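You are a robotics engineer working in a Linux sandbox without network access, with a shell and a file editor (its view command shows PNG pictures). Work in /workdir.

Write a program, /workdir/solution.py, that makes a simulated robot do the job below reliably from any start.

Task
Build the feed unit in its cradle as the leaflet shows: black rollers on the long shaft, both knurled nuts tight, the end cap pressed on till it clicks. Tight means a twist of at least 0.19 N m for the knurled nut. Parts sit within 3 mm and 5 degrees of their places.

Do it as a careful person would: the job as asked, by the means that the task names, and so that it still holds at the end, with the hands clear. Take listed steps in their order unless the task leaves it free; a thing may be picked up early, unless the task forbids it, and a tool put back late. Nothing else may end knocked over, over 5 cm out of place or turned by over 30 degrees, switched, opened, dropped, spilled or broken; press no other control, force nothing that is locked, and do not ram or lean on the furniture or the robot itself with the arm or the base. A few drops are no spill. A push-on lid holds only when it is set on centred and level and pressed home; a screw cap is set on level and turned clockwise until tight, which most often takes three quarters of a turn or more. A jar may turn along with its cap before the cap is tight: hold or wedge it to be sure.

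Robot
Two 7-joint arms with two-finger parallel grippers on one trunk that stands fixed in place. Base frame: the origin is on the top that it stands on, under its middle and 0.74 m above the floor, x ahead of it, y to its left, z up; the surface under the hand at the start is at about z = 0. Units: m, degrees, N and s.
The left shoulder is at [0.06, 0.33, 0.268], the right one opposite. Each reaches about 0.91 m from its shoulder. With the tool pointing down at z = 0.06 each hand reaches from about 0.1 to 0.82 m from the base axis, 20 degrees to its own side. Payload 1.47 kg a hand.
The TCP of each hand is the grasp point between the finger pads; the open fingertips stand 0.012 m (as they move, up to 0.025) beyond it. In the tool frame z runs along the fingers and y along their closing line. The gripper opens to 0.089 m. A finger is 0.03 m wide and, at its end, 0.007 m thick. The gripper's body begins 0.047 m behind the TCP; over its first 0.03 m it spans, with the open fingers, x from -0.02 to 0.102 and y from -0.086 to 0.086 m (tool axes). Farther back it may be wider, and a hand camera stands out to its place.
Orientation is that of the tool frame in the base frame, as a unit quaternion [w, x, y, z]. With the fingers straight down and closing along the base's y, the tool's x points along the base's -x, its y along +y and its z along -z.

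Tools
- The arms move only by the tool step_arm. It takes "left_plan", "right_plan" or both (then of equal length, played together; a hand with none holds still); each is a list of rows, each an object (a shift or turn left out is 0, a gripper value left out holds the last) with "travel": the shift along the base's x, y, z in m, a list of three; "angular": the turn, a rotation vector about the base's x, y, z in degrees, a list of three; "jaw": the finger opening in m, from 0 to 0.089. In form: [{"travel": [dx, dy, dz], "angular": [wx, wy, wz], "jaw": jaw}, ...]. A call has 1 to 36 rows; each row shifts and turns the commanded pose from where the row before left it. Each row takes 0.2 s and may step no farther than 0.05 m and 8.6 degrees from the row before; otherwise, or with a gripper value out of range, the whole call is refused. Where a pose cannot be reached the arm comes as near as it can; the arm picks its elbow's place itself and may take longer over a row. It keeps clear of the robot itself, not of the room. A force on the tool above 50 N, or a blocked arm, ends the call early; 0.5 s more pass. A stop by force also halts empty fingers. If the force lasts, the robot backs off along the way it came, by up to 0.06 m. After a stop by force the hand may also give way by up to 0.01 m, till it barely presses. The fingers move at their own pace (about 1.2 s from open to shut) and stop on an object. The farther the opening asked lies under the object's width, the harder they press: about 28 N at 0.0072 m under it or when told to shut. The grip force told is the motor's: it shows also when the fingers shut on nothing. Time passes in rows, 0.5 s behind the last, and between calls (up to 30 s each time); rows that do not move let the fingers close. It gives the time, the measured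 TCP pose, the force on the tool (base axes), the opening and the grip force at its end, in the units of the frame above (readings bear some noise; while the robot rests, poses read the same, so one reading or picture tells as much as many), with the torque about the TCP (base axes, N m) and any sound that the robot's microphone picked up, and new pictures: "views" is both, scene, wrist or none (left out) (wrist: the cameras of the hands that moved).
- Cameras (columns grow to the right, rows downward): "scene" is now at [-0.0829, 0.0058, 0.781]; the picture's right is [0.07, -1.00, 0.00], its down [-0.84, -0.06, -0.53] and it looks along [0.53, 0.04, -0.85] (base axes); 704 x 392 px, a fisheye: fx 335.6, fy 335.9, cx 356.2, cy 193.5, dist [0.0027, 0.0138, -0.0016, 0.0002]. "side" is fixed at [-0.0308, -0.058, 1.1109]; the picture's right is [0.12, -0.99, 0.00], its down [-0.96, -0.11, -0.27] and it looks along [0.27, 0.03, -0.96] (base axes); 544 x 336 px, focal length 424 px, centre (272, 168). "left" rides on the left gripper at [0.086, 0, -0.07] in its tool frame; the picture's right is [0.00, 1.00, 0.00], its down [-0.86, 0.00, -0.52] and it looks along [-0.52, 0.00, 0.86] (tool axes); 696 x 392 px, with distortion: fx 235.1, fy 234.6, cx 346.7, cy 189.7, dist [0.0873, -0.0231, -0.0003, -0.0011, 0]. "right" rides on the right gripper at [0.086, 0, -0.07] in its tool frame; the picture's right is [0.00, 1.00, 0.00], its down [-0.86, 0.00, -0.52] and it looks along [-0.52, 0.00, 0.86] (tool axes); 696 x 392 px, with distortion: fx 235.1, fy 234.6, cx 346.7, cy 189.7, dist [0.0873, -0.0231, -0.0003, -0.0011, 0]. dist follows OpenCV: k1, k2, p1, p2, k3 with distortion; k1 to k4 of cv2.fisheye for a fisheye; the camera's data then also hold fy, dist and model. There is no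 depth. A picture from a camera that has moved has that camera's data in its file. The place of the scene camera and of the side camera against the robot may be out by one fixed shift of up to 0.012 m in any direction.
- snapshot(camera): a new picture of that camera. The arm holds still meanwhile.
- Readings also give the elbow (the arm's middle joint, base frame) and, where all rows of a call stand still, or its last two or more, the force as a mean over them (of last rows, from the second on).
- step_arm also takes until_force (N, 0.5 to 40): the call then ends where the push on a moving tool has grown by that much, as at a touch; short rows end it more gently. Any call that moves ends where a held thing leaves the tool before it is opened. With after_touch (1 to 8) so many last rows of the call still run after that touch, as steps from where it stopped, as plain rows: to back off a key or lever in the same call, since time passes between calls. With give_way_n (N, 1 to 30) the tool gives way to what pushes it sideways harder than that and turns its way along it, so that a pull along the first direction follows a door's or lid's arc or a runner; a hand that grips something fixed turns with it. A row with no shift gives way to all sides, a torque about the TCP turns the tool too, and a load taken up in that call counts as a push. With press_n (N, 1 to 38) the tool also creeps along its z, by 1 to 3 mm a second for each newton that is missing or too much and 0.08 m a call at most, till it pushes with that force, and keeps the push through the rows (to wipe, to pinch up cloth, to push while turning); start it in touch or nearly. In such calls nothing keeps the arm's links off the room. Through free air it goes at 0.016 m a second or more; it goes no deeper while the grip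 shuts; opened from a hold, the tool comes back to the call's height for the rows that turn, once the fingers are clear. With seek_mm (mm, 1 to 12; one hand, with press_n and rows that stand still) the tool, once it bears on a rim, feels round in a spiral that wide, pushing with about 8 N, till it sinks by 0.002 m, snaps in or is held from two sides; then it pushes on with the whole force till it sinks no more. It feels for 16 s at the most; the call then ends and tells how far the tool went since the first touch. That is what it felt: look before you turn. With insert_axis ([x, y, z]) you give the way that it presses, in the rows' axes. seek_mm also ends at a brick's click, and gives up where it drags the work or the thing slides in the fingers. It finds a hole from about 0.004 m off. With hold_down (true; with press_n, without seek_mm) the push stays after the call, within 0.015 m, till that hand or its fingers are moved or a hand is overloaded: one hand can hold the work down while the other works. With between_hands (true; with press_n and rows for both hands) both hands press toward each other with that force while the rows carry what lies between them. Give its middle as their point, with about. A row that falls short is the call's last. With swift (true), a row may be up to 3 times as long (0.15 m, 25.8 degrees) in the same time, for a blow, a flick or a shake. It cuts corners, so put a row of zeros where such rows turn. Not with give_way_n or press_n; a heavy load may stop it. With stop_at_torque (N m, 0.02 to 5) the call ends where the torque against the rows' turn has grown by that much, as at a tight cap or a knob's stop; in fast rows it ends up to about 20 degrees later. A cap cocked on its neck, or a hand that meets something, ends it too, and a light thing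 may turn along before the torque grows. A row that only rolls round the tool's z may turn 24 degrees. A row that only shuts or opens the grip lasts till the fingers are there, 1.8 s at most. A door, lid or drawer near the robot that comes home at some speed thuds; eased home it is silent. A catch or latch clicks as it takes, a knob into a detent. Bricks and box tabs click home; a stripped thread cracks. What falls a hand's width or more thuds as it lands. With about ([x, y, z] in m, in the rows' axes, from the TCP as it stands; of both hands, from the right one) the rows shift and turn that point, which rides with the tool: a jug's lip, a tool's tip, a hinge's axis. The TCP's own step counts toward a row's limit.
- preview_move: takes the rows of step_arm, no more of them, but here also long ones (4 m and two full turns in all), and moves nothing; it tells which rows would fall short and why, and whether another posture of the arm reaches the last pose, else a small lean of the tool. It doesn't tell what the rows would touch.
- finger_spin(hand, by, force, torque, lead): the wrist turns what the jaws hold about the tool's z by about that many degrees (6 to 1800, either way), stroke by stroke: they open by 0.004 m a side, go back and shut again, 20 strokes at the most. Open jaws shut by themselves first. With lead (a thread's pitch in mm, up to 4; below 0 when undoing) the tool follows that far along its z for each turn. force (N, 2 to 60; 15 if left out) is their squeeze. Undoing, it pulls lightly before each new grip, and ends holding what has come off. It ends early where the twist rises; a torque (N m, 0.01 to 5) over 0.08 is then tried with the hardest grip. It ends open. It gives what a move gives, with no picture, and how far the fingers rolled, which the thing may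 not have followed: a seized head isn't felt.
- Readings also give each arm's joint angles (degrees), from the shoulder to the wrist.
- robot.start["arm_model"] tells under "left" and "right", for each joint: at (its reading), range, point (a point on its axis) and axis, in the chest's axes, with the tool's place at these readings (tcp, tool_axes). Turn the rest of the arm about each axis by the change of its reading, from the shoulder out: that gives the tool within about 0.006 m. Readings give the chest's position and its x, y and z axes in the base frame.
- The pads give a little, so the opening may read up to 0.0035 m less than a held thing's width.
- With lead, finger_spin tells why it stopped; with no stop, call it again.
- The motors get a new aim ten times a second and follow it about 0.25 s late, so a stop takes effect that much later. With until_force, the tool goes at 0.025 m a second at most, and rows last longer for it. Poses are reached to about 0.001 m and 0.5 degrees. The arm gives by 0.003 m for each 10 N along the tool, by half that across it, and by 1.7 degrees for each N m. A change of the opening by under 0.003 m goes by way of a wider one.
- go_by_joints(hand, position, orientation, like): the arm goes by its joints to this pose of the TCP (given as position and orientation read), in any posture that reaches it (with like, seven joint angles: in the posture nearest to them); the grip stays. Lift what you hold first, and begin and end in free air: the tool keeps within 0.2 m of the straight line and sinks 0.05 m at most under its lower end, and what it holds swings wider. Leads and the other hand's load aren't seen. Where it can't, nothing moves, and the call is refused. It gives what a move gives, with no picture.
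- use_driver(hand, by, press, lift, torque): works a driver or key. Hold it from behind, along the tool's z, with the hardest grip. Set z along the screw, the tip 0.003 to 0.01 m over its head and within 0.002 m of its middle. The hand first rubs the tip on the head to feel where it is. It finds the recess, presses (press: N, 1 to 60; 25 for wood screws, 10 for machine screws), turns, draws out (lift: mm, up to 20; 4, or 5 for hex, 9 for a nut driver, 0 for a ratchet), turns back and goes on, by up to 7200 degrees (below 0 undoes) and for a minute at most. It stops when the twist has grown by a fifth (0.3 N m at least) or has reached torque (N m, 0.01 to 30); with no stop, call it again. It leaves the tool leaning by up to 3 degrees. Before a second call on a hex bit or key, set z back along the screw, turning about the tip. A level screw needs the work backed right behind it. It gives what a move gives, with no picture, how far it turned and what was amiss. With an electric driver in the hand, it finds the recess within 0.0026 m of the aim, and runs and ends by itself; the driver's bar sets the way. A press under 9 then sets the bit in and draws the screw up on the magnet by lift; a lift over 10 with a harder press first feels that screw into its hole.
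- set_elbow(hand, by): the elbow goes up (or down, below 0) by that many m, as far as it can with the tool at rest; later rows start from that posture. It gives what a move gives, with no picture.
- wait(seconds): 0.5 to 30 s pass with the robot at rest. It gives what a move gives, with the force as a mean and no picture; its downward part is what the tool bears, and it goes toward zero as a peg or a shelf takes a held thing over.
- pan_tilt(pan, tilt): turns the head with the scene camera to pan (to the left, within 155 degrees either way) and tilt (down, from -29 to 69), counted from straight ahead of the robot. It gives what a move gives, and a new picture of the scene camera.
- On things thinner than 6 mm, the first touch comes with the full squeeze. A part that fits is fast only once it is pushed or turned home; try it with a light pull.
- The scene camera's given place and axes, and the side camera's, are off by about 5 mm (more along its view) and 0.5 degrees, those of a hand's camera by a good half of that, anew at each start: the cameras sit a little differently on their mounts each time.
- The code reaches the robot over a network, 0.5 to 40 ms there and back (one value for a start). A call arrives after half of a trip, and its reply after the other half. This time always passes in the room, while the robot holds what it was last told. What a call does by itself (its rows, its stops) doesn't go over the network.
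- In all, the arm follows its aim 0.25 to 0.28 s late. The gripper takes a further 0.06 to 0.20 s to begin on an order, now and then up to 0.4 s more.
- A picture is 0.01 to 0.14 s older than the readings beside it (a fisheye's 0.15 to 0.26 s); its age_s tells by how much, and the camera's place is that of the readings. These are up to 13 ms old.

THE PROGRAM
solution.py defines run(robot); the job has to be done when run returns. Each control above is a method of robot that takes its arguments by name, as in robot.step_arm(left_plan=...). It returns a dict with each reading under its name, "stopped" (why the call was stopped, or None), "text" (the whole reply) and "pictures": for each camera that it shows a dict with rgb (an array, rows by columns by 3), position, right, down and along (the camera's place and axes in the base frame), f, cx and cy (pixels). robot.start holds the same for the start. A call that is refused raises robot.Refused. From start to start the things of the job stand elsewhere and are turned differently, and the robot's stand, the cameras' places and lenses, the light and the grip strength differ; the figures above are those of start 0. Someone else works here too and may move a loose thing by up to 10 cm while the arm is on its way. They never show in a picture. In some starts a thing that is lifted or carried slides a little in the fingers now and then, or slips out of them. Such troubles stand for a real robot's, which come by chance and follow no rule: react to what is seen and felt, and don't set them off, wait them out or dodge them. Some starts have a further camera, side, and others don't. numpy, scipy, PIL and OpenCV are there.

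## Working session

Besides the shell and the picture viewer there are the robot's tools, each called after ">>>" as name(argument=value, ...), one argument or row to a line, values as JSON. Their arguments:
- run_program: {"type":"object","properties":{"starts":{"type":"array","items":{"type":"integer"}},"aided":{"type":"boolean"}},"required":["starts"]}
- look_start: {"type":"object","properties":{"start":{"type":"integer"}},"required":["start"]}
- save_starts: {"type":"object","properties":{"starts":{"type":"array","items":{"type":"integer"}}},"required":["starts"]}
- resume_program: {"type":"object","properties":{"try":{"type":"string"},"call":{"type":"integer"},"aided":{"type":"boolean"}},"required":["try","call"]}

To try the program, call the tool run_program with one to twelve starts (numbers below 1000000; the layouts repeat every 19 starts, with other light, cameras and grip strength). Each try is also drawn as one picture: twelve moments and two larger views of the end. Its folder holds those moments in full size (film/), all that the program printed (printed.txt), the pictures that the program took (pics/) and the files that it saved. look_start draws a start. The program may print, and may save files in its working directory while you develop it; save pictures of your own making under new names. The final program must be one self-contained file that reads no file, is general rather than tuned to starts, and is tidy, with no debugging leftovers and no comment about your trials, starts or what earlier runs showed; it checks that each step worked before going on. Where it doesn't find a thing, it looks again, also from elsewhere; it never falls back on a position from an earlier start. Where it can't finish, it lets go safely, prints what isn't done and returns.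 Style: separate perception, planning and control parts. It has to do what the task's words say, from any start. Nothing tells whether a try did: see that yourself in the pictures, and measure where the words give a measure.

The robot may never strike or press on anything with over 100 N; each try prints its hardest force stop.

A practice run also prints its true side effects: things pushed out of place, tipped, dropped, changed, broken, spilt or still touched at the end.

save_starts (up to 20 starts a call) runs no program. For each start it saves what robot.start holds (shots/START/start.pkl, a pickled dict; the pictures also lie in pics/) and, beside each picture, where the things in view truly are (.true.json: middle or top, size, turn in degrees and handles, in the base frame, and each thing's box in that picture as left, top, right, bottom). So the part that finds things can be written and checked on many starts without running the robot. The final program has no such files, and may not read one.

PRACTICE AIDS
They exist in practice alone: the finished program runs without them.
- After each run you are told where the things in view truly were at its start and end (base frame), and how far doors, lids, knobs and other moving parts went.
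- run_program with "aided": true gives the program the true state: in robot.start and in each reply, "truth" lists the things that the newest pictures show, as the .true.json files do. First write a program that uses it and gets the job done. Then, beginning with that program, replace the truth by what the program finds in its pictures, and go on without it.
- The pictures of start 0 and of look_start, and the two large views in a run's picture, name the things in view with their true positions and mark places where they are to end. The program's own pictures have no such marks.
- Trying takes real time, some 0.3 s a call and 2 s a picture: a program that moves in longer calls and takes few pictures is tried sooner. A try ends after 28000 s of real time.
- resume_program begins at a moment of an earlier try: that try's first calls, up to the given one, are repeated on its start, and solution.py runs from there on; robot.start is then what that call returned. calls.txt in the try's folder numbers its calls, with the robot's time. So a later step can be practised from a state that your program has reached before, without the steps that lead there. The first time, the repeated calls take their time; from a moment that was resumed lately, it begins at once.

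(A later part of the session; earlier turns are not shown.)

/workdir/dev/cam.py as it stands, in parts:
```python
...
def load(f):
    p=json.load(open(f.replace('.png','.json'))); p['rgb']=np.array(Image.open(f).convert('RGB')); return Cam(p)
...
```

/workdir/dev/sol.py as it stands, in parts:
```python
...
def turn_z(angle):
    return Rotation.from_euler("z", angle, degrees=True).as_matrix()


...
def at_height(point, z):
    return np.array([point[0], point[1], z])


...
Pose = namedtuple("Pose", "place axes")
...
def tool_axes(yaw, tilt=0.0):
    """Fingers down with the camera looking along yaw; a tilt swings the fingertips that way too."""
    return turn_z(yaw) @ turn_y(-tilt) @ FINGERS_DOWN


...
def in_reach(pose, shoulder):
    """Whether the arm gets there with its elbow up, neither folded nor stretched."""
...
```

>>> run_program(
  starts=[1,13,3,0,4,8,10,11,14,12,7],
  aided=true,
)

```text
start 1: the program crashed; ended at 292 s after 229 calls; force stops 0; side effects: fu cap is still touched; picture: runs/011_start1/film.png
truly, at the start (base frame, m): lower frame middle [0.44, 0.033, 0.054], turned 92.0 degrees; top plate middle [0.386, -0.282, 0.005], turned 80.0 degrees; flanged bush middle [0.429, 0.173, 0.009], turned 161.0 degrees; flanged bush middle [0.064, 0.087, 0.009], turned 61.0 degrees; flanged bush middle [0.214, 0.304, 0.009], turned 59.0 degrees; flanged bush middle [0.211, 0.17, 0.009], turned 57.0 degrees; long drive shaft middle [0.392, 0.274, 0.068], turned -90.0 degrees; short idler shaft middle [0.392, 0.226, 0.056], turned -90.0 degrees; spacer sleeve middle [0.259, -0.135, 0.006], turned 136.0 degrees; rubber roller middle [0.246, -0.191, 0.01], turned 85.0 degrees; rubber roller middle [0.56, -0.311, 0.01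], turned -14.0 degrees; spacer sleeve middle [0.183, -0.257, 0.006], turned -62.0 degrees; nylon roller middle [0.452, -0.12, 0.01], turned -43.0 degrees; nylon roller middle [0.273, -0.305, 0.01], turned 80.0 degrees; belt pulley middle [0.204, -0.128, 0.007], turned -4.0 degrees; knurled nut middle [0.101, 0.148, 0.007], turned 37.0 degrees
truly, at the end (base frame, m): lower frame middle [0.322, -0.025, 0.062], turned 90.0 degrees; top plate middle [0.322, -0.025, 0.1], turned 90.0 degrees; flanged bush middle [0.322, -0.01, 0.019], turned 163.0 degrees; flanged bush middle [0.064, 0.087, 0.009], turned 61.0 degrees; flanged bush middle [0.214, 0.304, 0.009], turned 59.0 degrees; flanged bush middle [0.322, -0.01, 0.104], turned -45.0 degrees; long drive shaft middle [0.322, -0.01, 0.073], turned -127.0 degrees; short idler shaft middle [0.392, 0.226, 0.056], turned -90.0 degrees; spacer sleeve middle [0.259, -0.135, 0.006], turned 136.0 degrees; rubber roller middle [0.246, -0.191, 0.01], turned 85.0 degrees; spacer sleeve middle [0.229, 0.069, 0.006], turned -28.0 degrees; rubber roller middle [0.56, -0.311, 0.01], turned -14.0 degrees; spacer sleeve middle [0.183, -0.257, 0.006], turned -62.0 degrees; nylon roller middle [0.452, -0.12, 0.01], turned -43.0 degrees; spacer sleeve middle [0.206, -0.045, 0.006], turned -110.0 degrees; nylon roller middle [0.273, -0.305, 0.01], turned 80.0 degrees
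right [-0.87  1.54 -3.18 -1.21  6.19 -3.82] [321.93 -24.35   0.  ] 90.12631562089366 7
left [ 2.6  -0.03 -7.   -2.77 -0.36 -0.11] [322.06 -24.93   0.  ] 89.98464724575526 7
## 68 lower frame left yaw 272.33348250738817 clr 17.5 [440.29  32.77] [-1.02 -0.4 ] [0. 0.] 0.73 w 0.0441 [-8.37  0.   26.06] dy 0.4 None
   n72 inhand None at [-0.73  0.59 17.56] > [-0.37 -0.07  7.95] True [ 0.3 -0.2 -2.2]
## 100 flanged bush left yaw 270 clr 11.4 [429.06 173.22] [-0.11  0.01] [ 0.6  -0.01] 0.58 w 0.0196 [-0.48  0.   36.91] dy -0.6 [-0.39  0.12  0.41]
   n104 inhand [-0.36  0.31  0.29] at [ 0.28  0.09 21.1 ] > [-0.02 -0.01 10.1 ] True [0.4 0.  0.2]
## 128 long shaft left yaw 310 clr 20.3 [391.31 274.15] [0. 0.] [0. 0.] 0.00 w 0.0079 [  0.78   0.   114.7 ] dy -0.4 None
   n132 inhand None at [-0.1  -0.38 29.4 ] > [-0.2  -1.08  9.7 ] False [-0.5  0.9  4.7]
## 160 top plate right yaw 259.64698473362296 clr 43.9 [ 386.21 -281.03] [-0.2  -0.14] [0. 0.] 0.77 w 0.0439 [-0.06  0.   26.2 ] dy -0.3 None
   n164 inhand None at [  0.4    0.42 138.4 ] > [-0.33  0.57 95.  ] False [-0.5 -0.3  1.9]
## 193 flanged bush right yaw 0 clr 12.3 [210.68 169.86] [0.02 0.13] [ 0.66 -0.26] 0.65 w 0.0199 [ 0.57  0.   36.2 ] dy -0.5 [-0.12  0.33  0.6 ]
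   n197 inhand [ 0.75 -0.34  0.45] tip [-0.75 -0.19] 0.46 at [  0.59  -0.01 138.1 ] > [  1.29   0.09 104.2 ] True [-0.4 -0.5 -0.7]
      seek [-0.36  0.55 93.9 ] None > [-0.41  0.49 93.9 ] False [-1.2 -0.5 12.6]
## 228 end cap right yaw 250 clr 21.7 [ 308.49 -168.67] [-0.32  0.44] [-0.28 -0.21] 0.24 w 0.016 [-6.53  0.   31.12] dy -3.6 [1.24 0.6  0.04]
Traceback (most recent call last):
  File "solution.py", line 838, in run
    put(CAP,15.5,126.5,136.5,136.5); save(); return
    ~~~^^^^^^^^^^^^^^^^^^^^^^^^^^^^
  File "solution.py", line 811, in put
    a.travel(P(0)._replace(place=at_height(P(0).place,hz)),hz)
    ~~~~~~~~^^^^^^^^^^^^^^^^^^^^^^^^^^^^^^^^^^^^^^^^^^^^^^^^^^
  File "solution.py", line 695, in travel
    raise Trouble(f"the {self.name} arm did not get to {np.round(goal.place, 3)}: {stopped}")
<run_path>.Trouble: the right arm did not get to [ 0.32 -0.01  0.21]: None

start 13: the program ran to its end; ended at 381 s after 273 calls; force stops 1, the hardest at 60 N; side effects: none; picture: runs/011_start13/film.png
truly, at the start (base frame, m): lower frame middle [0.462, 0.078, 0.054], turned -78.0 degrees; top plate middle [0.46, -0.114, 0.005], turned 71.0 degrees; flanged bush middle [0.43, 0.318, 0.009], turned 4.0 degrees; flanged bush middle [0.075, 0.158, 0.009], turned 8.0 degrees; flanged bush middle [0.23, -0.135, 0.009], turned 157.0 degrees; flanged bush middle [0.371, 0.065, 0.009], turned 157.0 degrees; long drive shaft middle [0.392, 0.274, 0.068], turned -90.0 degrees; short idler shaft middle [0.392, 0.226, 0.056], turned -90.0 degrees; spacer sleeve middle [0.164, 0.025, 0.006], turned 178.0 degrees; rubber roller middle [0.422, -0.305, 0.01], turned -136.0 degrees; rubber roller middle [0.236, -0.261, 0.01], turned 147.0 degrees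; spacer sleeve middle [0.172, -0.011, 0.006], turned -164.0 degrees; nylon roller middle [0.236, -0.033, 0.01], turned -64.0 degrees; nylon roller middle [0.413, -0.241, 0.01], turned 57.0 degrees; belt pulley middle [0.114, -0.016, 0.007], turned -143.0 degrees; knurled nut middle [0.355, 0.118, 0.007], turned 85.0 degrees
truly, at the end (base frame, m): lower frame middle [0.322, -0.025, 0.062], turned -90.0 degrees; top plate middle [0.322, -0.025, 0.1], turned 90.0 degrees; flanged bush middle [0.322, -0.01, 0.104], turned 16.0 degrees; flanged bush middle [0.075, 0.158, 0.009], turned 8.0 degrees; flanged bush middle [0.322, -0.009, 0.019], turned 173.0 degrees; flanged bush middle [0.371, 0.065, 0.009], turned 157.0 degrees; long drive shaft middle [0.322, -0.01, 0.073], turned -124.0 degrees; short idler shaft middle [0.392, 0.226, 0.056], turned -90.0 degrees; spacer sleeve middle [0.164, 0.025, 0.006], turned 178.0 degrees; rubber roller middle [0.422, -0.305, 0.01], turned -136.0 degrees; spacer sleeve middle [0.126, -0.171, 0.006], turned 123.0 degrees; rubber roller middle [0.236, -0.261, 0.01], turned 147.0 degrees; spacer sleeve middle [0.172, -0.011, 0.006], turned -164.0 degrees; nylon roller middle [0.236, -0.033, 0.01], turned -64.0 degrees; spacer sleeve middle [0.179, -0.172, 0.006], turned 140.0 degrees; nylon roller middle [0.413, -0.241, 0.01], turned 57.0 degrees
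the commanded pose is now the measured one > [-0.4   0.42  6.45] False [-0.4  0.5 -2.5]
## 102 flanged bush left yaw 250 clr 26.6 [ 229.84 -134.8 ] [ 0.22 -0.03] [-0.07 -0.45] 0.52 w 0.0201 [ 0.7  0.  36.2] dy -0.3 [-0.83  0.66  0.43]
   n106 inhand [-0.89  0.15  0.27] at [ 0.38 -0.6  21.6 ] > [ 0.58 -0.6  19.5 ] True [0.4 1.2 0.7]
      seek [0.07 0.11 9.7 ] stopped in row 3 (left hand): it sank and bears again, or is held from two sides; the commanded pose is now the measured one > [ 0.07 -0.19  9.7 ] False [-1.5  1.2  5.3]
## 134 long shaft left yaw 310 clr 20.3 [392.08 273.94] [0. 0.] [0. 0.] 0.00 w 0.0078 [ -0.44   0.   115.1 ] dy -0.5 None
   n138 inhand None at [-0.46  0.86 29.7 ] > [-0.66 -0.64 10.  ] False [0.4 0.8 3.5]
## 166 top plate left yaw 251.35920221626526 clr 25.3 [ 459.6  -113.67] [ 0.35 -0.65] [0. 0.] 0.73 w 0.0437 [-0.41  0.   26.6 ] dy 0.6 None
   n170 inhand None at [ -0.28  -0.24 138.4 ] > [  0.32   0.36 109.1 ] True [-0.8  0.1  0.4]
      seek [-0.96  0.42 99.2 ] stopped in row 3 (left hand): it sank and bears again, or is held from two sides; the commanded pose is now the measured one > [-0.76  0.12 99.3 ] True [ 0.3 -0.3 -2. ]
      seek [-0.92 -0.81 98.2 ] None > [-1.79 -0.75 97.8 ] True [ 0.9  0.8 -1.9]
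      seek [-0.68  0.9  96.11] None
## 195 flanged bush left yaw 250 clr 15.6 [429.63 317.85] [0.22 0.09] [-0.08 -0.09] 0.48 w 0.0199 [ 0.38  0.   36.4 ] dy 0.3 [-0.47  0.27  0.39]
   n199 inhand [-0.5   0.42  0.5 ] tip [-0.81  0.59] 0.48 at [ -0.16  -0.65 138.1 ] > [  0.94  -0.65 103.8 ] True [ 0.2  0.1 -0.7]
      seek [ 5.88  0.2  95.2 ] None > [ 6.18  0.   95.2 ] False [-5.6  5.8 13.8]
## 227 belt pulley left yaw 190 clr -5.7 [114.16 -15.48] [ 0.39 -0.42] [-0.4   0.07] 0.59 w 0.0362 [-0.54  0.   26.1 ] dy 0.2 [-0.17  0.52  0.57]
   n231 inhand [-0.09  0.49  0.52] tip [0.97 1.16] 0.42 at [  0.17   0.27 138.2 ] > [  0.53   0.2  113.2 ] False [-2.1  1.6  2.9]
## 255 end cap left yaw 260 clr 34.5 [ 299.34 -177.04] [-0.17 -0.67] [-0.08  0.38] 0.59 w 0.0161 [ 2.79  0.   33.44] dy -1.0 [-0.03 -0.3   0.39]
   n259 inhand [-0.04 -0.37  0.42] tip [0.18 0.6 ] 0.51 at [  0.13  -0.13 138.82] > [  1.38  -1.27 128.41] False [-0.1  1.5  7.4]
  press 8 [  1.43  -1.03 127.72] snap [-0.9  0.5  4.9] None
  press 14 [  1.68  -1.47 127.61] None [-2.9  2.  13.3] None
  press 20 [  1.88  -1.57 127.41] None [-4.5  3.9 18.9] None
  press 28 [  2.48  -2.27 126.52] None [-6.7  6.7 28.1] None
  press 36 [  3.27  -2.37 126.52] None [-8.9  9.3 36.2] None

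start 3: the program ran to its end; ended at 45 s after 567 calls; force stops 0; side effects: none; picture: runs/011_start3/film.png
truly, at the start (base frame, m): lower frame middle [0.193, -0.342, 0.054], turned -78.0 degrees; top plate middle [0.399, -0.496, 0.005], turned 173.0 degrees; flanged bush middle [0.435, -0.327, 0.009], turned -124.0 degrees; flanged bush middle [0.305, -0.04, 0.009], turned -13.0 degrees; flanged bush middle [0.447, -0.232, 0.009], turned -114.0 degrees; flanged bush middle [0.443, -0.171, 0.009], turned 63.0 degrees; long drive shaft middle [0.392, -0.026, 0.068], turned -90.0 degrees; short idler shaft middle [0.392, -0.074, 0.056], turned -90.0 degrees; spacer sleeve middle [0.252, -0.581, 0.006], turned 40.0 degrees; rubber roller middle [0.162, -0.508, 0.01], turned -157.0 degrees; spacer sleeve middle [0.257, -0.249, 0.006], turned -99.0 degrees; rubber roller middle [0.27, -0.528, 0.01], turned 110.0 degrees; spacer sleeve middle [0.135, -0.615, 0.006], turned -127.0 degrees; nylon roller middle [0.466, -0.599, 0.01], turned -3.0 degrees; spacer sleeve middle [0.473, -0.423, 0.006], turned -145.0 degrees; nylon roller middle [0.407, -0.417, 0.01], turned 105.0 degrees
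truly, at the end (base frame, m): lower frame middle [0.193, -0.342, 0.054], turned -78.0 degrees; top plate middle [0.399, -0.496, 0.005], turned 173.0 degrees; flanged bush middle [0.435, -0.327, 0.009], turned -124.0 degrees; flanged bush middle [0.305, -0.04, 0.009], turned -13.0 degrees; flanged bush middle [0.447, -0.232, 0.009], turned -114.0 degrees; flanged bush middle [0.443, -0.171, 0.009], turned 63.0 degrees; long drive shaft middle [0.392, -0.026, 0.068], turned -90.0 degrees; short idler shaft middle [0.392, -0.074, 0.056], turned -90.0 degrees; spacer sleeve middle [0.252, -0.581, 0.006], turned 40.0 degrees; rubber roller middle [0.162, -0.508, 0.01], turned -157.0 degrees; spacer sleeve middle [0.257, -0.249, 0.006], turned -99.0 degrees; rubber roller middle [0.27, -0.528, 0.01], turned 110.0 degrees; spacer sleeve middle [0.135, -0.615, 0.006], turned -127.0 degrees; nylon roller middle [0.466, -0.599, 0.01], turned -3.0 degrees; spacer sleeve middle [0.473, -0.423, 0.006], turned -145.0 degrees; nylon roller middle [0.407, -0.417, 0.01], turned 105.0 degrees

start 0: the program ran to its end; ended at 295 s after 223 calls; force stops 0; side effects: none; picture: runs/011_start0/film.png
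truly, at the start (base frame, m): lower frame middle [0.474, 0.236, 0.054], turned -87.0 degrees; top plate middle [0.466, -0.138, 0.005], turned -88.0 degrees; flanged bush middle [0.247, 0.241, 0.009], turned 103.0 degrees; flanged bush middle [0.129, 0.006, 0.009], turned -19.0 degrees; flanged bush middle [0.189, 0.032, 0.009], turned 157.0 degrees; flanged bush middle [0.238, -0.087, 0.009], turned 41.0 degrees; long drive shaft middle [0.392, 0.274, 0.068], turned -90.0 degrees; short idler shaft middle [0.392, 0.226, 0.056], turned -90.0 degrees; spacer sleeve middle [0.252, -0.271, 0.006], turned -40.0 degrees; rubber roller middle [0.167, -0.089, 0.01], turned -126.0 degrees; spacer sleeve middle [0.396, -0.123, 0.006], turned -153.0 degrees; rubber roller middle [0.189, -0.293, 0.01], turned -40.0 degrees; spacer sleeve middle [0.345, -0.281, 0.006], turned -91.0 degrees; nylon roller middle [0.426, 0.073, 0.01], turned -117.0 degrees; spacer sleeve middle [0.401, -0.345, 0.006], turned -88.0 degrees; nylon roller middle [0.487, 0.005, 0.01], turned -79.0 degrees
truly, at the end (base frame, m): lower frame middle [0.322, -0.025, 0.062], turned -90.0 degrees; top plate middle [0.466, -0.138, 0.005], turned -88.0 degrees; flanged bush middle [0.247, 0.241, 0.009], turned 103.0 degrees; flanged bush middle [0.129, 0.006, 0.009], turned -19.0 degrees; flanged bush middle [0.328, -0.027, 0.029], turned 154.0 degrees; flanged bush middle [0.238, -0.087, 0.009], turned 41.0 degrees; long drive shaft middle [0.392, 0.274, 0.068], turned -98.0 degrees; short idler shaft middle [0.392, 0.226, 0.056], turned -90.0 degrees; spacer sleeve middle [0.252, -0.271, 0.006], turned -40.0 degrees; rubber roller middle [0.226, -0.037, 0.01], turned -65.0 degrees; spacer sleeve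 middle [0.314, -0.051, 0.026], turned -19.0 degrees; rubber roller middle [0.189, -0.293, 0.01], turned -40.0 degrees; spacer sleeve middle [0.345, -0.281, 0.006], turned -91.0 degrees; nylon roller middle [0.426, 0.073, 0.01], turned -117.0 degrees; spacer sleeve middle [0.401, -0.345, 0.006], turned -88.0 degrees; nylon roller middle [0.487, 0.005, 0.01], turned -79.0 degrees

start 4: the program ran to its end; ended at 314 s after 221 calls; force stops 0; side effects: none; picture: runs/011_start4/film.png
truly, at the start (base frame, m): lower frame middle [0.449, 0.068, 0.054], turned -87.0 degrees; top plate middle [0.463, -0.134, 0.005], turned -89.0 degrees; flanged bush middle [0.121, -0.022, 0.009], turned -171.0 degrees; flanged bush middle [0.263, -0.192, 0.009], turned 89.0 degrees; flanged bush middle [0.151, 0.244, 0.009], turned 9.0 degrees; flanged bush middle [0.246, 0.247, 0.009], turned 59.0 degrees; long drive shaft middle [0.392, 0.274, 0.068], turned -90.0 degrees; short idler shaft middle [0.392, 0.226, 0.056], turned -90.0 degrees; spacer sleeve middle [0.442, -0.28, 0.006], turned 159.0 degrees; rubber roller middle [0.393, -0.264, 0.01], turned 171.0 degrees; spacer sleeve middle [0.188, -0.213, 0.006], turned 115.0 degrees; rubber roller middle [0.143, -0.09, 0.01], turned -163.0 degrees; spacer sleeve middle [0.422, -0.323, 0.006], turned 40.0 degrees; nylon roller middle [0.301, -0.303, 0.01], turned -174.0 degrees; spacer sleeve middle [0.229, -0.128, 0.006], turned 75.0 degrees; nylon roller middle [0.181, -0.163, 0.01], turned -34.0 degrees
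truly, at the end (base frame, m): lower frame middle [0.322, -0.025, 0.062], turned -90.0 degrees; top plate middle [0.463, -0.134, 0.005], turned -89.0 degrees; flanged bush middle [0.121, -0.022, 0.009], turned -171.0 degrees; flanged bush middle [0.266, -0.048, 0.009], turned -140.0 degrees; flanged bush middle [0.151, 0.244, 0.009], turned 9.0 degrees; flanged bush middle [0.246, 0.247, 0.009], turned 59.0 degrees; long drive shaft middle [0.237, -0.083, 0.008], turned -69.0 degrees; short idler shaft middle [0.392, 0.226, 0.056], turned -90.0 degrees; spacer sleeve middle [0.442, -0.28, 0.006], turned 159.0 degrees; rubber roller middle [0.393, -0.264, 0.01], turned 171.0 degrees; spacer sleeve middle [0.188, -0.213, 0.006], turned 115.0 degrees; rubber roller middle [0.172, -0.043, 0.01], turned -161.0 degrees; spacer sleeve middle [0.422, -0.323, 0.006], turned 40.0 degrees; nylon roller middle [0.301, -0.303, 0.01], turned -174.0 degrees; spacer sleeve middle [0.256, -0.033, 0.006], turned 76.0 degrees; nylon roller middle [0.181, -0.163, 0.01], turned -34.0 degrees

start 8: the program ran to its end; ended at 358 s after 238 calls; force stops 0; side effects: none; picture: runs/011_start8/film.png
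truly, at the start (base frame, m): lower frame middle [0.475, 0.106, 0.054], turned -78.0 degrees; top plate middle [0.463, -0.075, 0.005], turned -90.0 degrees; flanged bush middle [0.203, 0.001, 0.009], turned 143.0 degrees; flanged bush middle [0.238, 0.303, 0.009], turned -169.0 degrees; flanged bush middle [0.222, 0.064, 0.009], turned -111.0 degrees; flanged bush middle [0.35, 0.207, 0.009], turned 127.0 degrees; long drive shaft middle [0.392, 0.274, 0.068], turned -90.0 degrees; short idler shaft middle [0.392, 0.226, 0.056], turned -90.0 degrees; spacer sleeve middle [0.404, -0.003, 0.006], turned 87.0 degrees; rubber roller middle [0.459, -0.2, 0.01], turned 124.0 degrees; spacer sleeve middle [0.231, -0.254, 0.006], turned 127.0 degrees; rubber roller middle [0.459, -0.317, 0.01], turned 178.0 degrees; spacer sleeve middle [0.138, -0.164, 0.006], turned 41.0 degrees; nylon roller middle [0.157, -0.289, 0.01], turned -9.0 degrees; spacer sleeve middle [0.444, -0.265, 0.006], turned -89.0 degrees; nylon roller middle [0.356, -0.161, 0.01], turned 176.0 degrees
truly, at the end (base frame, m): lower frame middle [0.322, -0.025, 0.062], turned -90.0 degrees; top plate middle [0.463, -0.075, 0.005], turned -90.0 degrees; flanged bush middle [0.203, 0.001, 0.009], turned 143.0 degrees; flanged bush middle [0.238, 0.303, 0.009], turned -169.0 degrees; flanged bush middle [0.211, -0.041, 0.009], turned -72.0 degrees; flanged bush middle [0.35, 0.207, 0.009], turned 127.0 degrees; long drive shaft middle [0.373, 0.117, 0.005], turned 177.0 degrees; short idler shaft middle [0.392, 0.226, 0.056], turned -90.0 degrees; spacer sleeve middle [0.404, -0.003, 0.006], turned 87.0 degrees; rubber roller middle [0.41, -0.134, 0.01], turned 131.0 degrees; spacer sleeve middle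 [0.231, -0.254, 0.006], turned 127.0 degrees; rubber roller middle [0.459, -0.317, 0.01], turned 178.0 degrees; spacer sleeve middle [0.233, -0.114, 0.006], turned 83.0 degrees; nylon roller middle [0.157, -0.289, 0.01], turned -9.0 degrees; spacer sleeve middle [0.444, -0.265, 0.006], turned -89.0 degrees; nylon roller middle [0.356, -0.161, 0.01], turned 176.0 degrees

start 10: the program ran to its end; ended at 352 s after 245 calls; force stops 0; side effects: none; picture: runs/011_start10/film.png
truly, at the start (base frame, m): lower frame middle [0.439, 0.146, 0.054], turned -22.0 degrees; top plate middle [0.477, -0.132, 0.005], turned -100.0 degrees; flanged bush middle [0.192, 0.214, 0.009], turned -113.0 degrees; flanged bush middle [0.329, 0.324, 0.009], turned -173.0 degrees; flanged bush middle [0.089, 0.072, 0.009], turned -28.0 degrees; flanged bush middle [0.383, 0.019, 0.009], turned -132.0 degrees; long drive shaft middle [0.392, 0.274, 0.068], turned -90.0 degrees; short idler shaft middle [0.392, 0.226, 0.056], turned -90.0 degrees; spacer sleeve middle [0.244, -0.057, 0.006], turned 106.0 degrees; rubber roller middle [0.404, -0.08, 0.01], turned 154.0 degrees; spacer sleeve middle [0.117, 0.025, 0.006], turned -91.0 degrees; rubber roller middle [0.251, -0.154, 0.01], turned -52.0 degrees; spacer sleeve middle [0.491, -0.318, 0.006], turned -34.0 degrees; nylon roller middle [0.365, -0.24, 0.01], turned 5.0 degrees; spacer sleeve middle [0.452, -0.289, 0.006], turned 58.0 degrees; nylon roller middle [0.357, -0.349, 0.01], turned 159.0 degrees
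truly, at the end (base frame, m): lower frame middle [0.322, -0.025, 0.062], turned -90.0 degrees; top plate middle [0.477, -0.132, 0.005], turned -100.0 degrees; flanged bush middle [0.192, 0.214, 0.009], turned -113.0 degrees; flanged bush middle [0.527, 0.165, 0.01], turned -3.0 degrees; flanged bush middle [0.089, 0.072, 0.009], turned -28.0 degrees; flanged bush middle [0.383, 0.019, 0.009], turned -132.0 degrees; long drive shaft middle [0.392, 0.274, 0.068], turned -90.0 degrees; short idler shaft middle [0.254, -0.025, 0.008], turned -48.0 degrees; spacer sleeve middle [0.316, -0.029, 0.026], turned 106.0 degrees; rubber roller middle [0.404, -0.08, 0.01], turned 154.0 degrees; spacer sleeve middle [0.117, 0.025, 0.006], turned -91.0 degrees; rubber roller middle [0.232, -0.09, 0.01], turned -50.0 degrees; spacer sleeve middle [0.491, -0.318, 0.006], turned -34.0 degrees; nylon roller middle [0.365, -0.24, 0.01], turned 5.0 degrees; spacer sleeve middle [0.452, -0.289, 0.006], turned 58.0 degrees; nylon roller middle [0.357, -0.349, 0.01], turned 159.0 degrees

start 11: the program ran to its end; ended at 323 s after 226 calls; force stops 0; side effects: none; picture: runs/011_start11/film.png
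truly, at the start (base frame, m): lower frame middle [0.456, 0.225, 0.054], turned -101.0 degrees; top plate middle [0.455, -0.048, 0.005], turned 96.0 degrees; flanged bush middle [0.21, 0.201, 0.009], turned -5.0 degrees; flanged bush middle [0.397, 0.115, 0.009], turned -32.0 degrees; flanged bush middle [0.183, -0.005, 0.009], turned -165.0 degrees; flanged bush middle [0.303, 0.27, 0.009], turned -92.0 degrees; long drive shaft middle [0.392, 0.274, 0.068], turned -90.0 degrees; short idler shaft middle [0.392, 0.226, 0.056], turned -90.0 degrees; spacer sleeve middle [0.226, 0.046, 0.006], turned -131.0 degrees; rubber roller middle [0.294, -0.275, 0.01], turned 179.0 degrees; spacer sleeve middle [0.346, 0.123, 0.006], turned 57.0 degrees; rubber roller middle [0.193, -0.133, 0.01], turned -5.0 degrees; spacer sleeve middle [0.243, -0.201, 0.006], turned -125.0 degrees; nylon roller middle [0.355, -0.162, 0.01], turned -55.0 degrees; spacer sleeve middle [0.268, 0.011, 0.006], turned 149.0 degrees; nylon roller middle [0.248, -0.087, 0.01], turned 12.0 degrees
truly, at the end (base frame, m): lower frame middle [0.322, -0.025, 0.062], turned -90.0 degrees; top plate middle [0.455, -0.048, 0.005], turned 96.0 degrees; flanged bush middle [0.21, 0.201, 0.009], turned -5.0 degrees; flanged bush middle [0.397, 0.115, 0.009], turned -32.0 degrees; flanged bush middle [0.183, -0.005, 0.009], turned -165.0 degrees; flanged bush middle [0.341, 0.288, 0.009], turned 22.0 degrees; long drive shaft middle [0.392, 0.274, 0.068], turned -90.0 degrees; short idler shaft middle [0.416, -0.022, 0.005], turned 16.0 degrees; spacer sleeve middle [0.227, 0.046, 0.006], turned -132.0 degrees; rubber roller middle [0.294, -0.275, 0.01], turned 179.0 degrees; spacer sleeve middle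 [0.346, 0.123, 0.006], turned 57.0 degrees; rubber roller middle [0.193, -0.133, 0.01], turned -5.0 degrees; spacer sleeve middle [0.243, -0.201, 0.006], turned -125.0 degrees; nylon roller middle [0.263, -0.01, 0.01], turned 165.0 degrees; spacer sleeve middle [0.264, 0.015, 0.006], turned 152.0 degrees; nylon roller middle [0.248, -0.087, 0.01], turned 12.0 degrees

start 14: the program ran to its end; ended at 348 s after 237 calls; force stops 0; side effects: none; picture: runs/011_start14/film.png
truly, at the start (base frame, m): lower frame middle [0.475, 0.194, 0.054], turned 101.0 degrees; top plate middle [0.374, -0.153, 0.005], turned 31.0 degrees; flanged bush middle [0.109, 0.172, 0.009], turned 153.0 degrees; flanged bush middle [0.342, 0.103, 0.009], turned -83.0 degrees; flanged bush middle [0.218, -0.026, 0.009], turned -80.0 degrees; flanged bush middle [0.537, 0.255, 0.009], turned -85.0 degrees; long drive shaft middle [0.392, 0.274, 0.068], turned -90.0 degrees; short idler shaft middle [0.392, 0.226, 0.056], turned -90.0 degrees; spacer sleeve middle [0.497, -0.249, 0.006], turned 139.0 degrees; rubber roller middle [0.167, -0.214, 0.01], turned -176.0 degrees; spacer sleeve middle [0.477, -0.189, 0.006], turned -128.0 degrees; rubber roller middle [0.165, 0.006, 0.01], turned -129.0 degrees; spacer sleeve middle [0.256, -0.241, 0.006], turned 22.0 degrees; nylon roller middle [0.386, -0.249, 0.01], turned 94.0 degrees; spacer sleeve middle [0.575, -0.317, 0.006], turned 26.0 degrees; nylon roller middle [0.462, 0.05, 0.01], turned -23.0 degrees
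truly, at the end (base frame, m): lower frame middle [0.322, -0.025, 0.062], turned 90.0 degrees; top plate middle [0.374, -0.153, 0.005], turned 31.0 degrees; flanged bush middle [0.109, 0.172, 0.009], turned 153.0 degrees; flanged bush middle [0.343, 0.106, 0.009], turned -85.0 degrees; flanged bush middle [0.23, -0.019, 0.01], turned -100.0 degrees; flanged bush middle [0.537, 0.255, 0.009], turned -85.0 degrees; long drive shaft middle [0.392, 0.274, 0.068], turned -90.0 degrees; short idler shaft middle [0.296, 0.106, 0.005], turned 76.0 degrees; spacer sleeve middle [0.497, -0.249, 0.006], turned 139.0 degrees; rubber roller middle [0.236, -0.168, 0.01], turned 4.0 degrees; spacer sleeve middle [0.477, -0.189, 0.006], turned -128.0 degrees; rubber roller middle [0.105, -0.007, 0.01], turned -128.0 degrees; spacer sleeve middle [0.322, -0.041, 0.025], turned -103.0 degrees; nylon roller middle [0.386, -0.249, 0.01], turned 94.0 degrees; spacer sleeve middle [0.575, -0.317, 0.006], turned 26.0 degrees; nylon roller middle [0.462, 0.05, 0.01], turned -23.0 degrees

start 12: the program ran to its end; ended at 371 s after 211 calls; force stops 0; side effects: none; picture: runs/011_start12/film.png
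truly, at the start (base frame, m): lower frame middle [0.425, 0.155, 0.054], turned -76.0 degrees; top plate middle [0.421, -0.072, 0.005], turned 95.0 degrees; flanged bush middle [0.158, 0.084, 0.009], turned 120.0 degrees; flanged bush middle [0.187, -0.044, 0.009], turned -179.0 degrees; flanged bush middle [0.299, 0.264, 0.009], turned -104.0 degrees; flanged bush middle [0.141, -0.04, 0.009], turned -6.0 degrees; long drive shaft middle [0.342, 0.224, 0.068], turned -90.0 degrees; short idler shaft middle [0.342, 0.176, 0.056], turned -90.0 degrees; spacer sleeve middle [0.372, -0.196, 0.006], turned 129.0 degrees; rubber roller middle [0.335, -0.255, 0.01], turned -39.0 degrees; spacer sleeve middle [0.319, -0.385, 0.006], turned -87.0 degrees; rubber roller middle [0.335, -0.013, 0.01], turned 137.0 degrees; spacer sleeve middle [0.073, -0.089, 0.006], turned 1.0 degrees; nylon roller middle [0.335, 0.047, 0.01], turned 61.0 degrees; spacer sleeve middle [0.45, -0.215, 0.006], turned -70.0 degrees; nylon roller middle [0.191, -0.199, 0.01], turned -28.0 degrees
truly, at the end (base frame, m): lower frame middle [0.272, -0.075, 0.062], turned -90.0 degrees; top plate middle [0.421, -0.072, 0.005], turned 95.0 degrees; flanged bush middle [0.158, 0.084, 0.009], turned 120.0 degrees; flanged bush middle [0.171, 0.005, 0.009], turned -152.0 degrees; flanged bush middle [0.299, 0.264, 0.009], turned -104.0 degrees; flanged bush middle [0.143, -0.04, 0.009], turned -2.0 degrees; long drive shaft middle [0.317, 0.121, 0.019], turned 0.0 degrees; short idler shaft middle [0.342, 0.176, 0.056], turned -90.0 degrees; spacer sleeve middle [0.372, -0.196, 0.006], turned 129.0 degrees; rubber roller middle [0.275, -0.065, 0.03], turned 3.0 degrees; spacer sleeve middle [0.311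, -0.294, 0.006], turned 135.0 degrees; rubber roller middle [0.335, -0.013, 0.01], turned 137.0 degrees; spacer sleeve middle [0.073, -0.089, 0.006], turned 1.0 degrees; nylon roller middle [0.335, 0.047, 0.01], turned 61.0 degrees; spacer sleeve middle [0.45, -0.215, 0.006], turned -70.0 degrees; nylon roller middle [0.191, -0.199, 0.01], turned -28.0 degrees

start 7: the program ran to its end; ended at 369 s after 246 calls; force stops 0; side effects: none; picture: runs/011_start7/film.png
truly, at the start (base frame, m): lower frame middle [0.459, -0.071, 0.054], turned -112.0 degrees; top plate middle [0.221, -0.331, 0.005], turned -50.0 degrees; flanged bush middle [0.199, -0.053, 0.009], turned 6.0 degrees; flanged bush middle [0.399, -0.212, 0.009], turned 62.0 degrees; flanged bush middle [0.49, 0.145, 0.009], turned -28.0 degrees; flanged bush middle [0.494, 0.056, 0.009], turned 148.0 degrees; long drive shaft middle [0.392, 0.174, 0.068], turned -90.0 degrees; short idler shaft middle [0.392, 0.126, 0.056], turned -90.0 degrees; spacer sleeve middle [0.371, -0.004, 0.006], turned -107.0 degrees; rubber roller middle [0.27, -0.453, 0.01], turned -136.0 degrees; spacer sleeve middle [0.446, -0.258, 0.006], turned 165.0 degrees; rubber roller middle [0.365, -0.284, 0.01], turned 95.0 degrees; spacer sleeve middle [0.159, -0.444, 0.006], turned -163.0 degrees; nylon roller middle [0.206, -0.176, 0.01], turned -63.0 degrees; spacer sleeve middle [0.329, -0.426, 0.006], turned -8.0 degrees; nylon roller middle [0.493, -0.294, 0.01], turned 132.0 degrees
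truly, at the end (base frame, m): lower frame middle [0.322, -0.125, 0.062], turned -90.0 degrees; top plate middle [0.221, -0.331, 0.005], turned -50.0 degrees; flanged bush middle [0.526, 0.052, 0.009], turned -83.0 degrees; flanged bush middle [0.437, -0.233, 0.009], turned 53.0 degrees; flanged bush middle [0.49, 0.145, 0.009], turned -28.0 degrees; flanged bush middle [0.494, 0.056, 0.009], turned 148.0 degrees; long drive shaft middle [0.392, 0.174, 0.068], turned -90.0 degrees; short idler shaft middle [0.256, -0.112, 0.005], turned 157.0 degrees; spacer sleeve middle [0.355, -0.111, 0.017], turned 82.0 degrees; rubber roller middle [0.27, -0.453, 0.01], turned -136.0 degrees; spacer sleeve middle [0.446, -0.258, 0.006], turned 165.0 degrees; rubber roller middle [0.365, -0.284, 0.01], turned 95.0 degrees; spacer sleeve middle [0.159, -0.444, 0.006], turned -163.0 degrees; nylon roller middle [0.381, -0.241, 0.01], turned 71.0 degrees; spacer sleeve middle [0.329, -0.426, 0.006], turned -8.0 degrees; nylon roller middle [0.493, -0.294, 0.01], turned 132.0 degrees
```

```bash
cd /workdir; for s in 0 4 8 10 11 14 12 7; do echo -n "$s: "; grep -E 'FELL|TROUBLE' runs/011_start$s/printed.txt | sed 's/FELL [a-z]* //; s/0\././g; s/, /,/g' | cut -c1-170 | tr '\n' ';'; echo; done; tail -8 runs/011_start1/trace.txt | cut -c1-150; grep -B3 -A3 'seek' runs/011_start13/trace.txt | head -8 | cut -c1-220; grep -iE 'above 50|limit|force on the tool (was|went|rose)' runs/011_start13/trace.txt | cut -c1-250; sed -n '248,254p' runs/011_start13/trace.txt | cut -c1-140;  grep -h -A1 '##.*lower frame' runs/011_start*/printed.txt | grep inhand | cut -c1-120
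```

```text
0: sleeve [.314,-.051,.026] 180;roller [.226,-.037,.01] 180;bush [.328,-.027,.029] 0;
4: drive shaft [.237,-.083,.008] 94;bush [.266,-.048,.009] 72;roller [.172,-.043,.01] 0;sleeve [.256,-.033,.006] 0;
8: roller [.41,-.134,.01] 0;sleeve [.233,-.114,.006] 0;bush [.211,-.041,.009] 180;drive shaft [.373,.117,.005] 90;
10: roller [.232,-.09,.01] 0;sleeve [.316,-.029,.026] 0;idler shaft [.254,-.025,.008] 95;pulley [.222,-.025,.007] 180;bush [.527,.165,.01] 90;
11: idler shaft [.416,-.022,.005] 90;roller [.263,-.01,.01] 180;sleeve [.264,.015,.006] 0;bush [.341,.288,.009] 180;
14: roller [.236,-.168,.01] 0;sleeve [.322,-.041,.025] 131;bush [.23,-.019,.01] 90;roller [.105,-.007,.01] 0;nut [.059,.046,.013] 90;bush [.343,.106,.009] 0;idler shaft [.296,.106,.005] 90;
12: sleeve [.311,-.294,.006] 180;roller [.275,-.065,.03] 0;bush [.171,.005,.009] 180;drive shaft [.317,.121,.019] 104;
7: bush [.526,.052,.009] 72;sleeve [.355,-.111,.017] 90;idler shaft [.256,-.112,.005] 90;bush [.437,-.233,.009] 180;roller [.381,-.241,.01] 180;
222 285.0 step_arm right {} [ 312.8 -163.6   34.8] [-2.5, 2.2, 14.8] 0.0241 None {}
223 285.7 step_arm right {} [ 312.8 -163.6   33.3] [0.7, 8.5, 20.8] 0.0241 None {}
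224 286.5 step_arm right {} [ 312.6 -164.4   32.6] [4.5, 14.0, 26.2] 0.0241 None {}
225 287.2 step_arm right {} [ 312.8 -166.3   31.8] [5.6, 13.8, 33.3] 0.0241 None {}
226 288.4 step_arm right {} [ 312.3 -166.    31.6] [5.6, 12.8, 32.8] 0.016 None {}
227 wait {'seconds': 0.5}
228 snapshot {'camera': 'right'}
229 291.6 step_arm right {} [306.8 -19.3 193.7] [0.3, -0.2, 0.6] 0.016 None {}
77 111.0 step_arm left {} [321.6 -17.   42.8] [-0.4, -0.1, -3.3] 0.044 None {}
78 111.7 step_arm left {} [322.3 -18.2  43.1] [0.9, 1.0, -3.8] 0.044 None {}
79 113.2 step_arm left {'until_force': 8} [322.1 -18.2  35.4] [0.5, 0.4, -4.2] 0.044 stopped in row 4 (left hand): the force on the tool changed by as much as was asked; the commanded pose now lies on the row's line, as 
80 128.1 step_arm left {'press_n': 8, 'seek_mm': 4} [322.  -16.9  31.9] [0.1, -1.4, -2.5] 0.044 stopped in row 3 (left hand): it sank and bears again, or is held from two sides; the commanded pose is now the measured one
81 128.8 step_arm left {'until_force': 8} [322. -17.  32.] [-0.4, 0.5, -2.5] 0.044 None {}
82 130.0 step_arm left {} [322.1 -16.8  30.8] [0.0, 0.1, -0.2] 0.0513 None {}
83 131.3 step_arm left {} [323.7 -18.3 211.1] [-0.4, -0.8, -0.2] 0.0513 None {}
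--
251 356.0 step_arm left {} [ 307.  -186.1   43.6] [1.5, -0.3, -1.1] 0.0247 stopped in row 1 (left hand): the force on the tool passed its limit at 60 N (the readings are from after the stop); the commanded pose is now the measured one {'stops so far'
248 snapshot {'camera': 'left'}
249 354.4 step_arm left {} [ 302.7 -178.8   45.8] [1.0, 8.8, 29.0] 0.0247 None {}
250 355.1 step_arm left {} [ 303.8 -182.4   44. ] [3.3, 8.5, 47.3] 0.0247 None {}
251 356.0 step_arm left {} [ 307.  -186.1   43.6] [1.5, -0.3, -1.1] 0.0247 stopped in row 1 (left hand): the force on the tool passed its li
252 356.7 step_arm left {} [ 298.2 -182.5   33.6] [-0.1, -0.3, 1.8] 0.0247 None {'stops so far': '1, the hardest at 60 N'}
253 358.0 step_arm left {} [ 298.1 -182.2   33.2] [0.0, 0.4, 0.7] 0.0161 None {'stops so far': '1, the hardest at 60 N'}
254 wait {'seconds': 0.5}
   n70 inhand None at [ 0.08 -0.41 17.05] > [0.14 0.03 8.04] False [-1.8  1.1  2.5]
   n72 inhand None at [-0.73  0.59 17.56] > [-0.37 -0.07  7.95] True [ 0.3 -0.2 -2.2]
   n69 inhand None at [-0.05 -0.13 16.94] > [ 0.56 -0.47 14.13] True [ 0.4  0.3 -2.6]
   n68 inhand None at [ 0.16  0.07 17.8 ] > [ 0.11 -0.43  8.2 ] True [-0.2 -0.3 -3. ]
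   n61 inhand None at [-0.42 -0.05 18.11] > [-1.2   0.92 17.93] True [-0.7  1.7  2.1]
   n71 inhand None at [ 0.03 -0.64 17.51] > [-0.19 -0.57  9.79] True [ 0.5  0.4 -4.2]
   n69 inhand None at [ 0.39  0.21 17.97] > [0.22 0.07 7.91] False [ 0.7 -1.3  1.3]
   n71 inhand None at [ 0.17 -0.1  17.73] > [-0.32 -0.14  7.84] False [-0.2  1.1  0.4]
   n72 inhand None at [ 0.39 -0.19 17.74] > [-0.25 -0.03 10.35] True [-0.6 -0.6 -2.5]
   n71 inhand None at [-0.09 -0.37 17.09] > [ 0.42 -1.07 13.89] True [-0.8  0.8 -3.4]
```

```bash
cd /workdir/dev; cat > t_prev.py <<'E'
from sol import *
import pickle,re,collections
R=pickle.load(open('../runs/011_start3/prev.pkl','rb')); sh=np.array([0.06,-0.33,0.268])
T=collections.defaultdict(str); why=collections.Counter()
for r,rel,tilt,n,rep in R:
    t=rep['text']; ok='every row is in reach' in t
    w=re.findall(r'\(([^;)]*)',t); why.update(set(w))
    g=Pose(at_height(sh+r*turn_z(20)[:,0],0.03),tool_axes(20+rel,tilt))
    m=in_reach(g,sh)
    T[r,rel]+={(1,1):'#',(1,0):'+',(0,1):'X',(0,0):'.'}[int(ok),int(m)]
for r in sorted({k[0] for k in T}): print('%.2f'%r,' '.join(T[k].center(8) for k in T if k[0]==r))
print(why); print(R[0][4]); print(R[300][4])
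E
python3 t_prev.py | cut -c1-900
```

```text
0.13  #....    .....    .....    ...+X   .....+##  ...+#    .....    #....  
0.16  #+...    #+...    +....    ...+#   .....+##  ...+#    ....+    #+...  
0.20  ##+..    ##+..    #+++#    ..+##   ....+###  ..+##    #+++#    ##+..  
0.24  ###..    ###++    #####    .+###   ...+####  ++###    #####    ###+.  
0.30 ######++ ######## ######## ++###### ..+##### ++###### ######## ######++
0.36 ######## ######## ######## ######## .+###### ######## ######## ########
0.42 ######## ######## ######## ######## ######## ######## ######## ########
0.50 ++###### ######## ######## ######## #######+ ######## ######## ++######
0.60 ...##### .+###### ######## ######+. ######.. ######+. ######## ..+#####
0.68 ....+### ....+### ++++++++ ####+... ####+... ####+... ++++++++ ....+###
Counter({"row 4: the arm would meet the robot's body": 12, 'row 5: the arm is stretched': 12, "row 6: the arm would meet the robot's body": 11, 'row 3: joint 2, 4 at its end (1 is at the shoulder': 10, "row 5: the arm would meet the robot's body": 9, 'row 2: the arm is stretched': 8, 'row 6: joint 2, 4 at its end (1 is at the shoulder': 7, "row 2: the arm would meet the robot's body": 7, 'row 2: joint 4 at its end (1 is at the shoulder': 6, 'row 2: joint 2, 4 at its end (1 is at the shoulder': 5, 'row 3: the arm is stretched': 5, "row 3: the arm would meet the robot's body": 4, 'row 6: the arm is stretched': 4, 'row 4: joint 2, 4 at its end (1 is at the shoulder': 3, 'row 7: joint 2, 4 at its end (1 is at the shoulder': 3, "row 7: the arm would meet the robot's body": 3, 'row 5: joint 2, 4 at its end (1 is at the shoulder': 2, 'row 7: joint 4, 7 at its end (1 is at the shoulder': 1, 'row
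{'stopped': None, 'text': 'every row is in reach', 'every row is in reach': '', 'pictures': {}}
{'stopped': None, 'text': 'every row is in reach', 'every row is in reach': '', 'pictures': {}}
```

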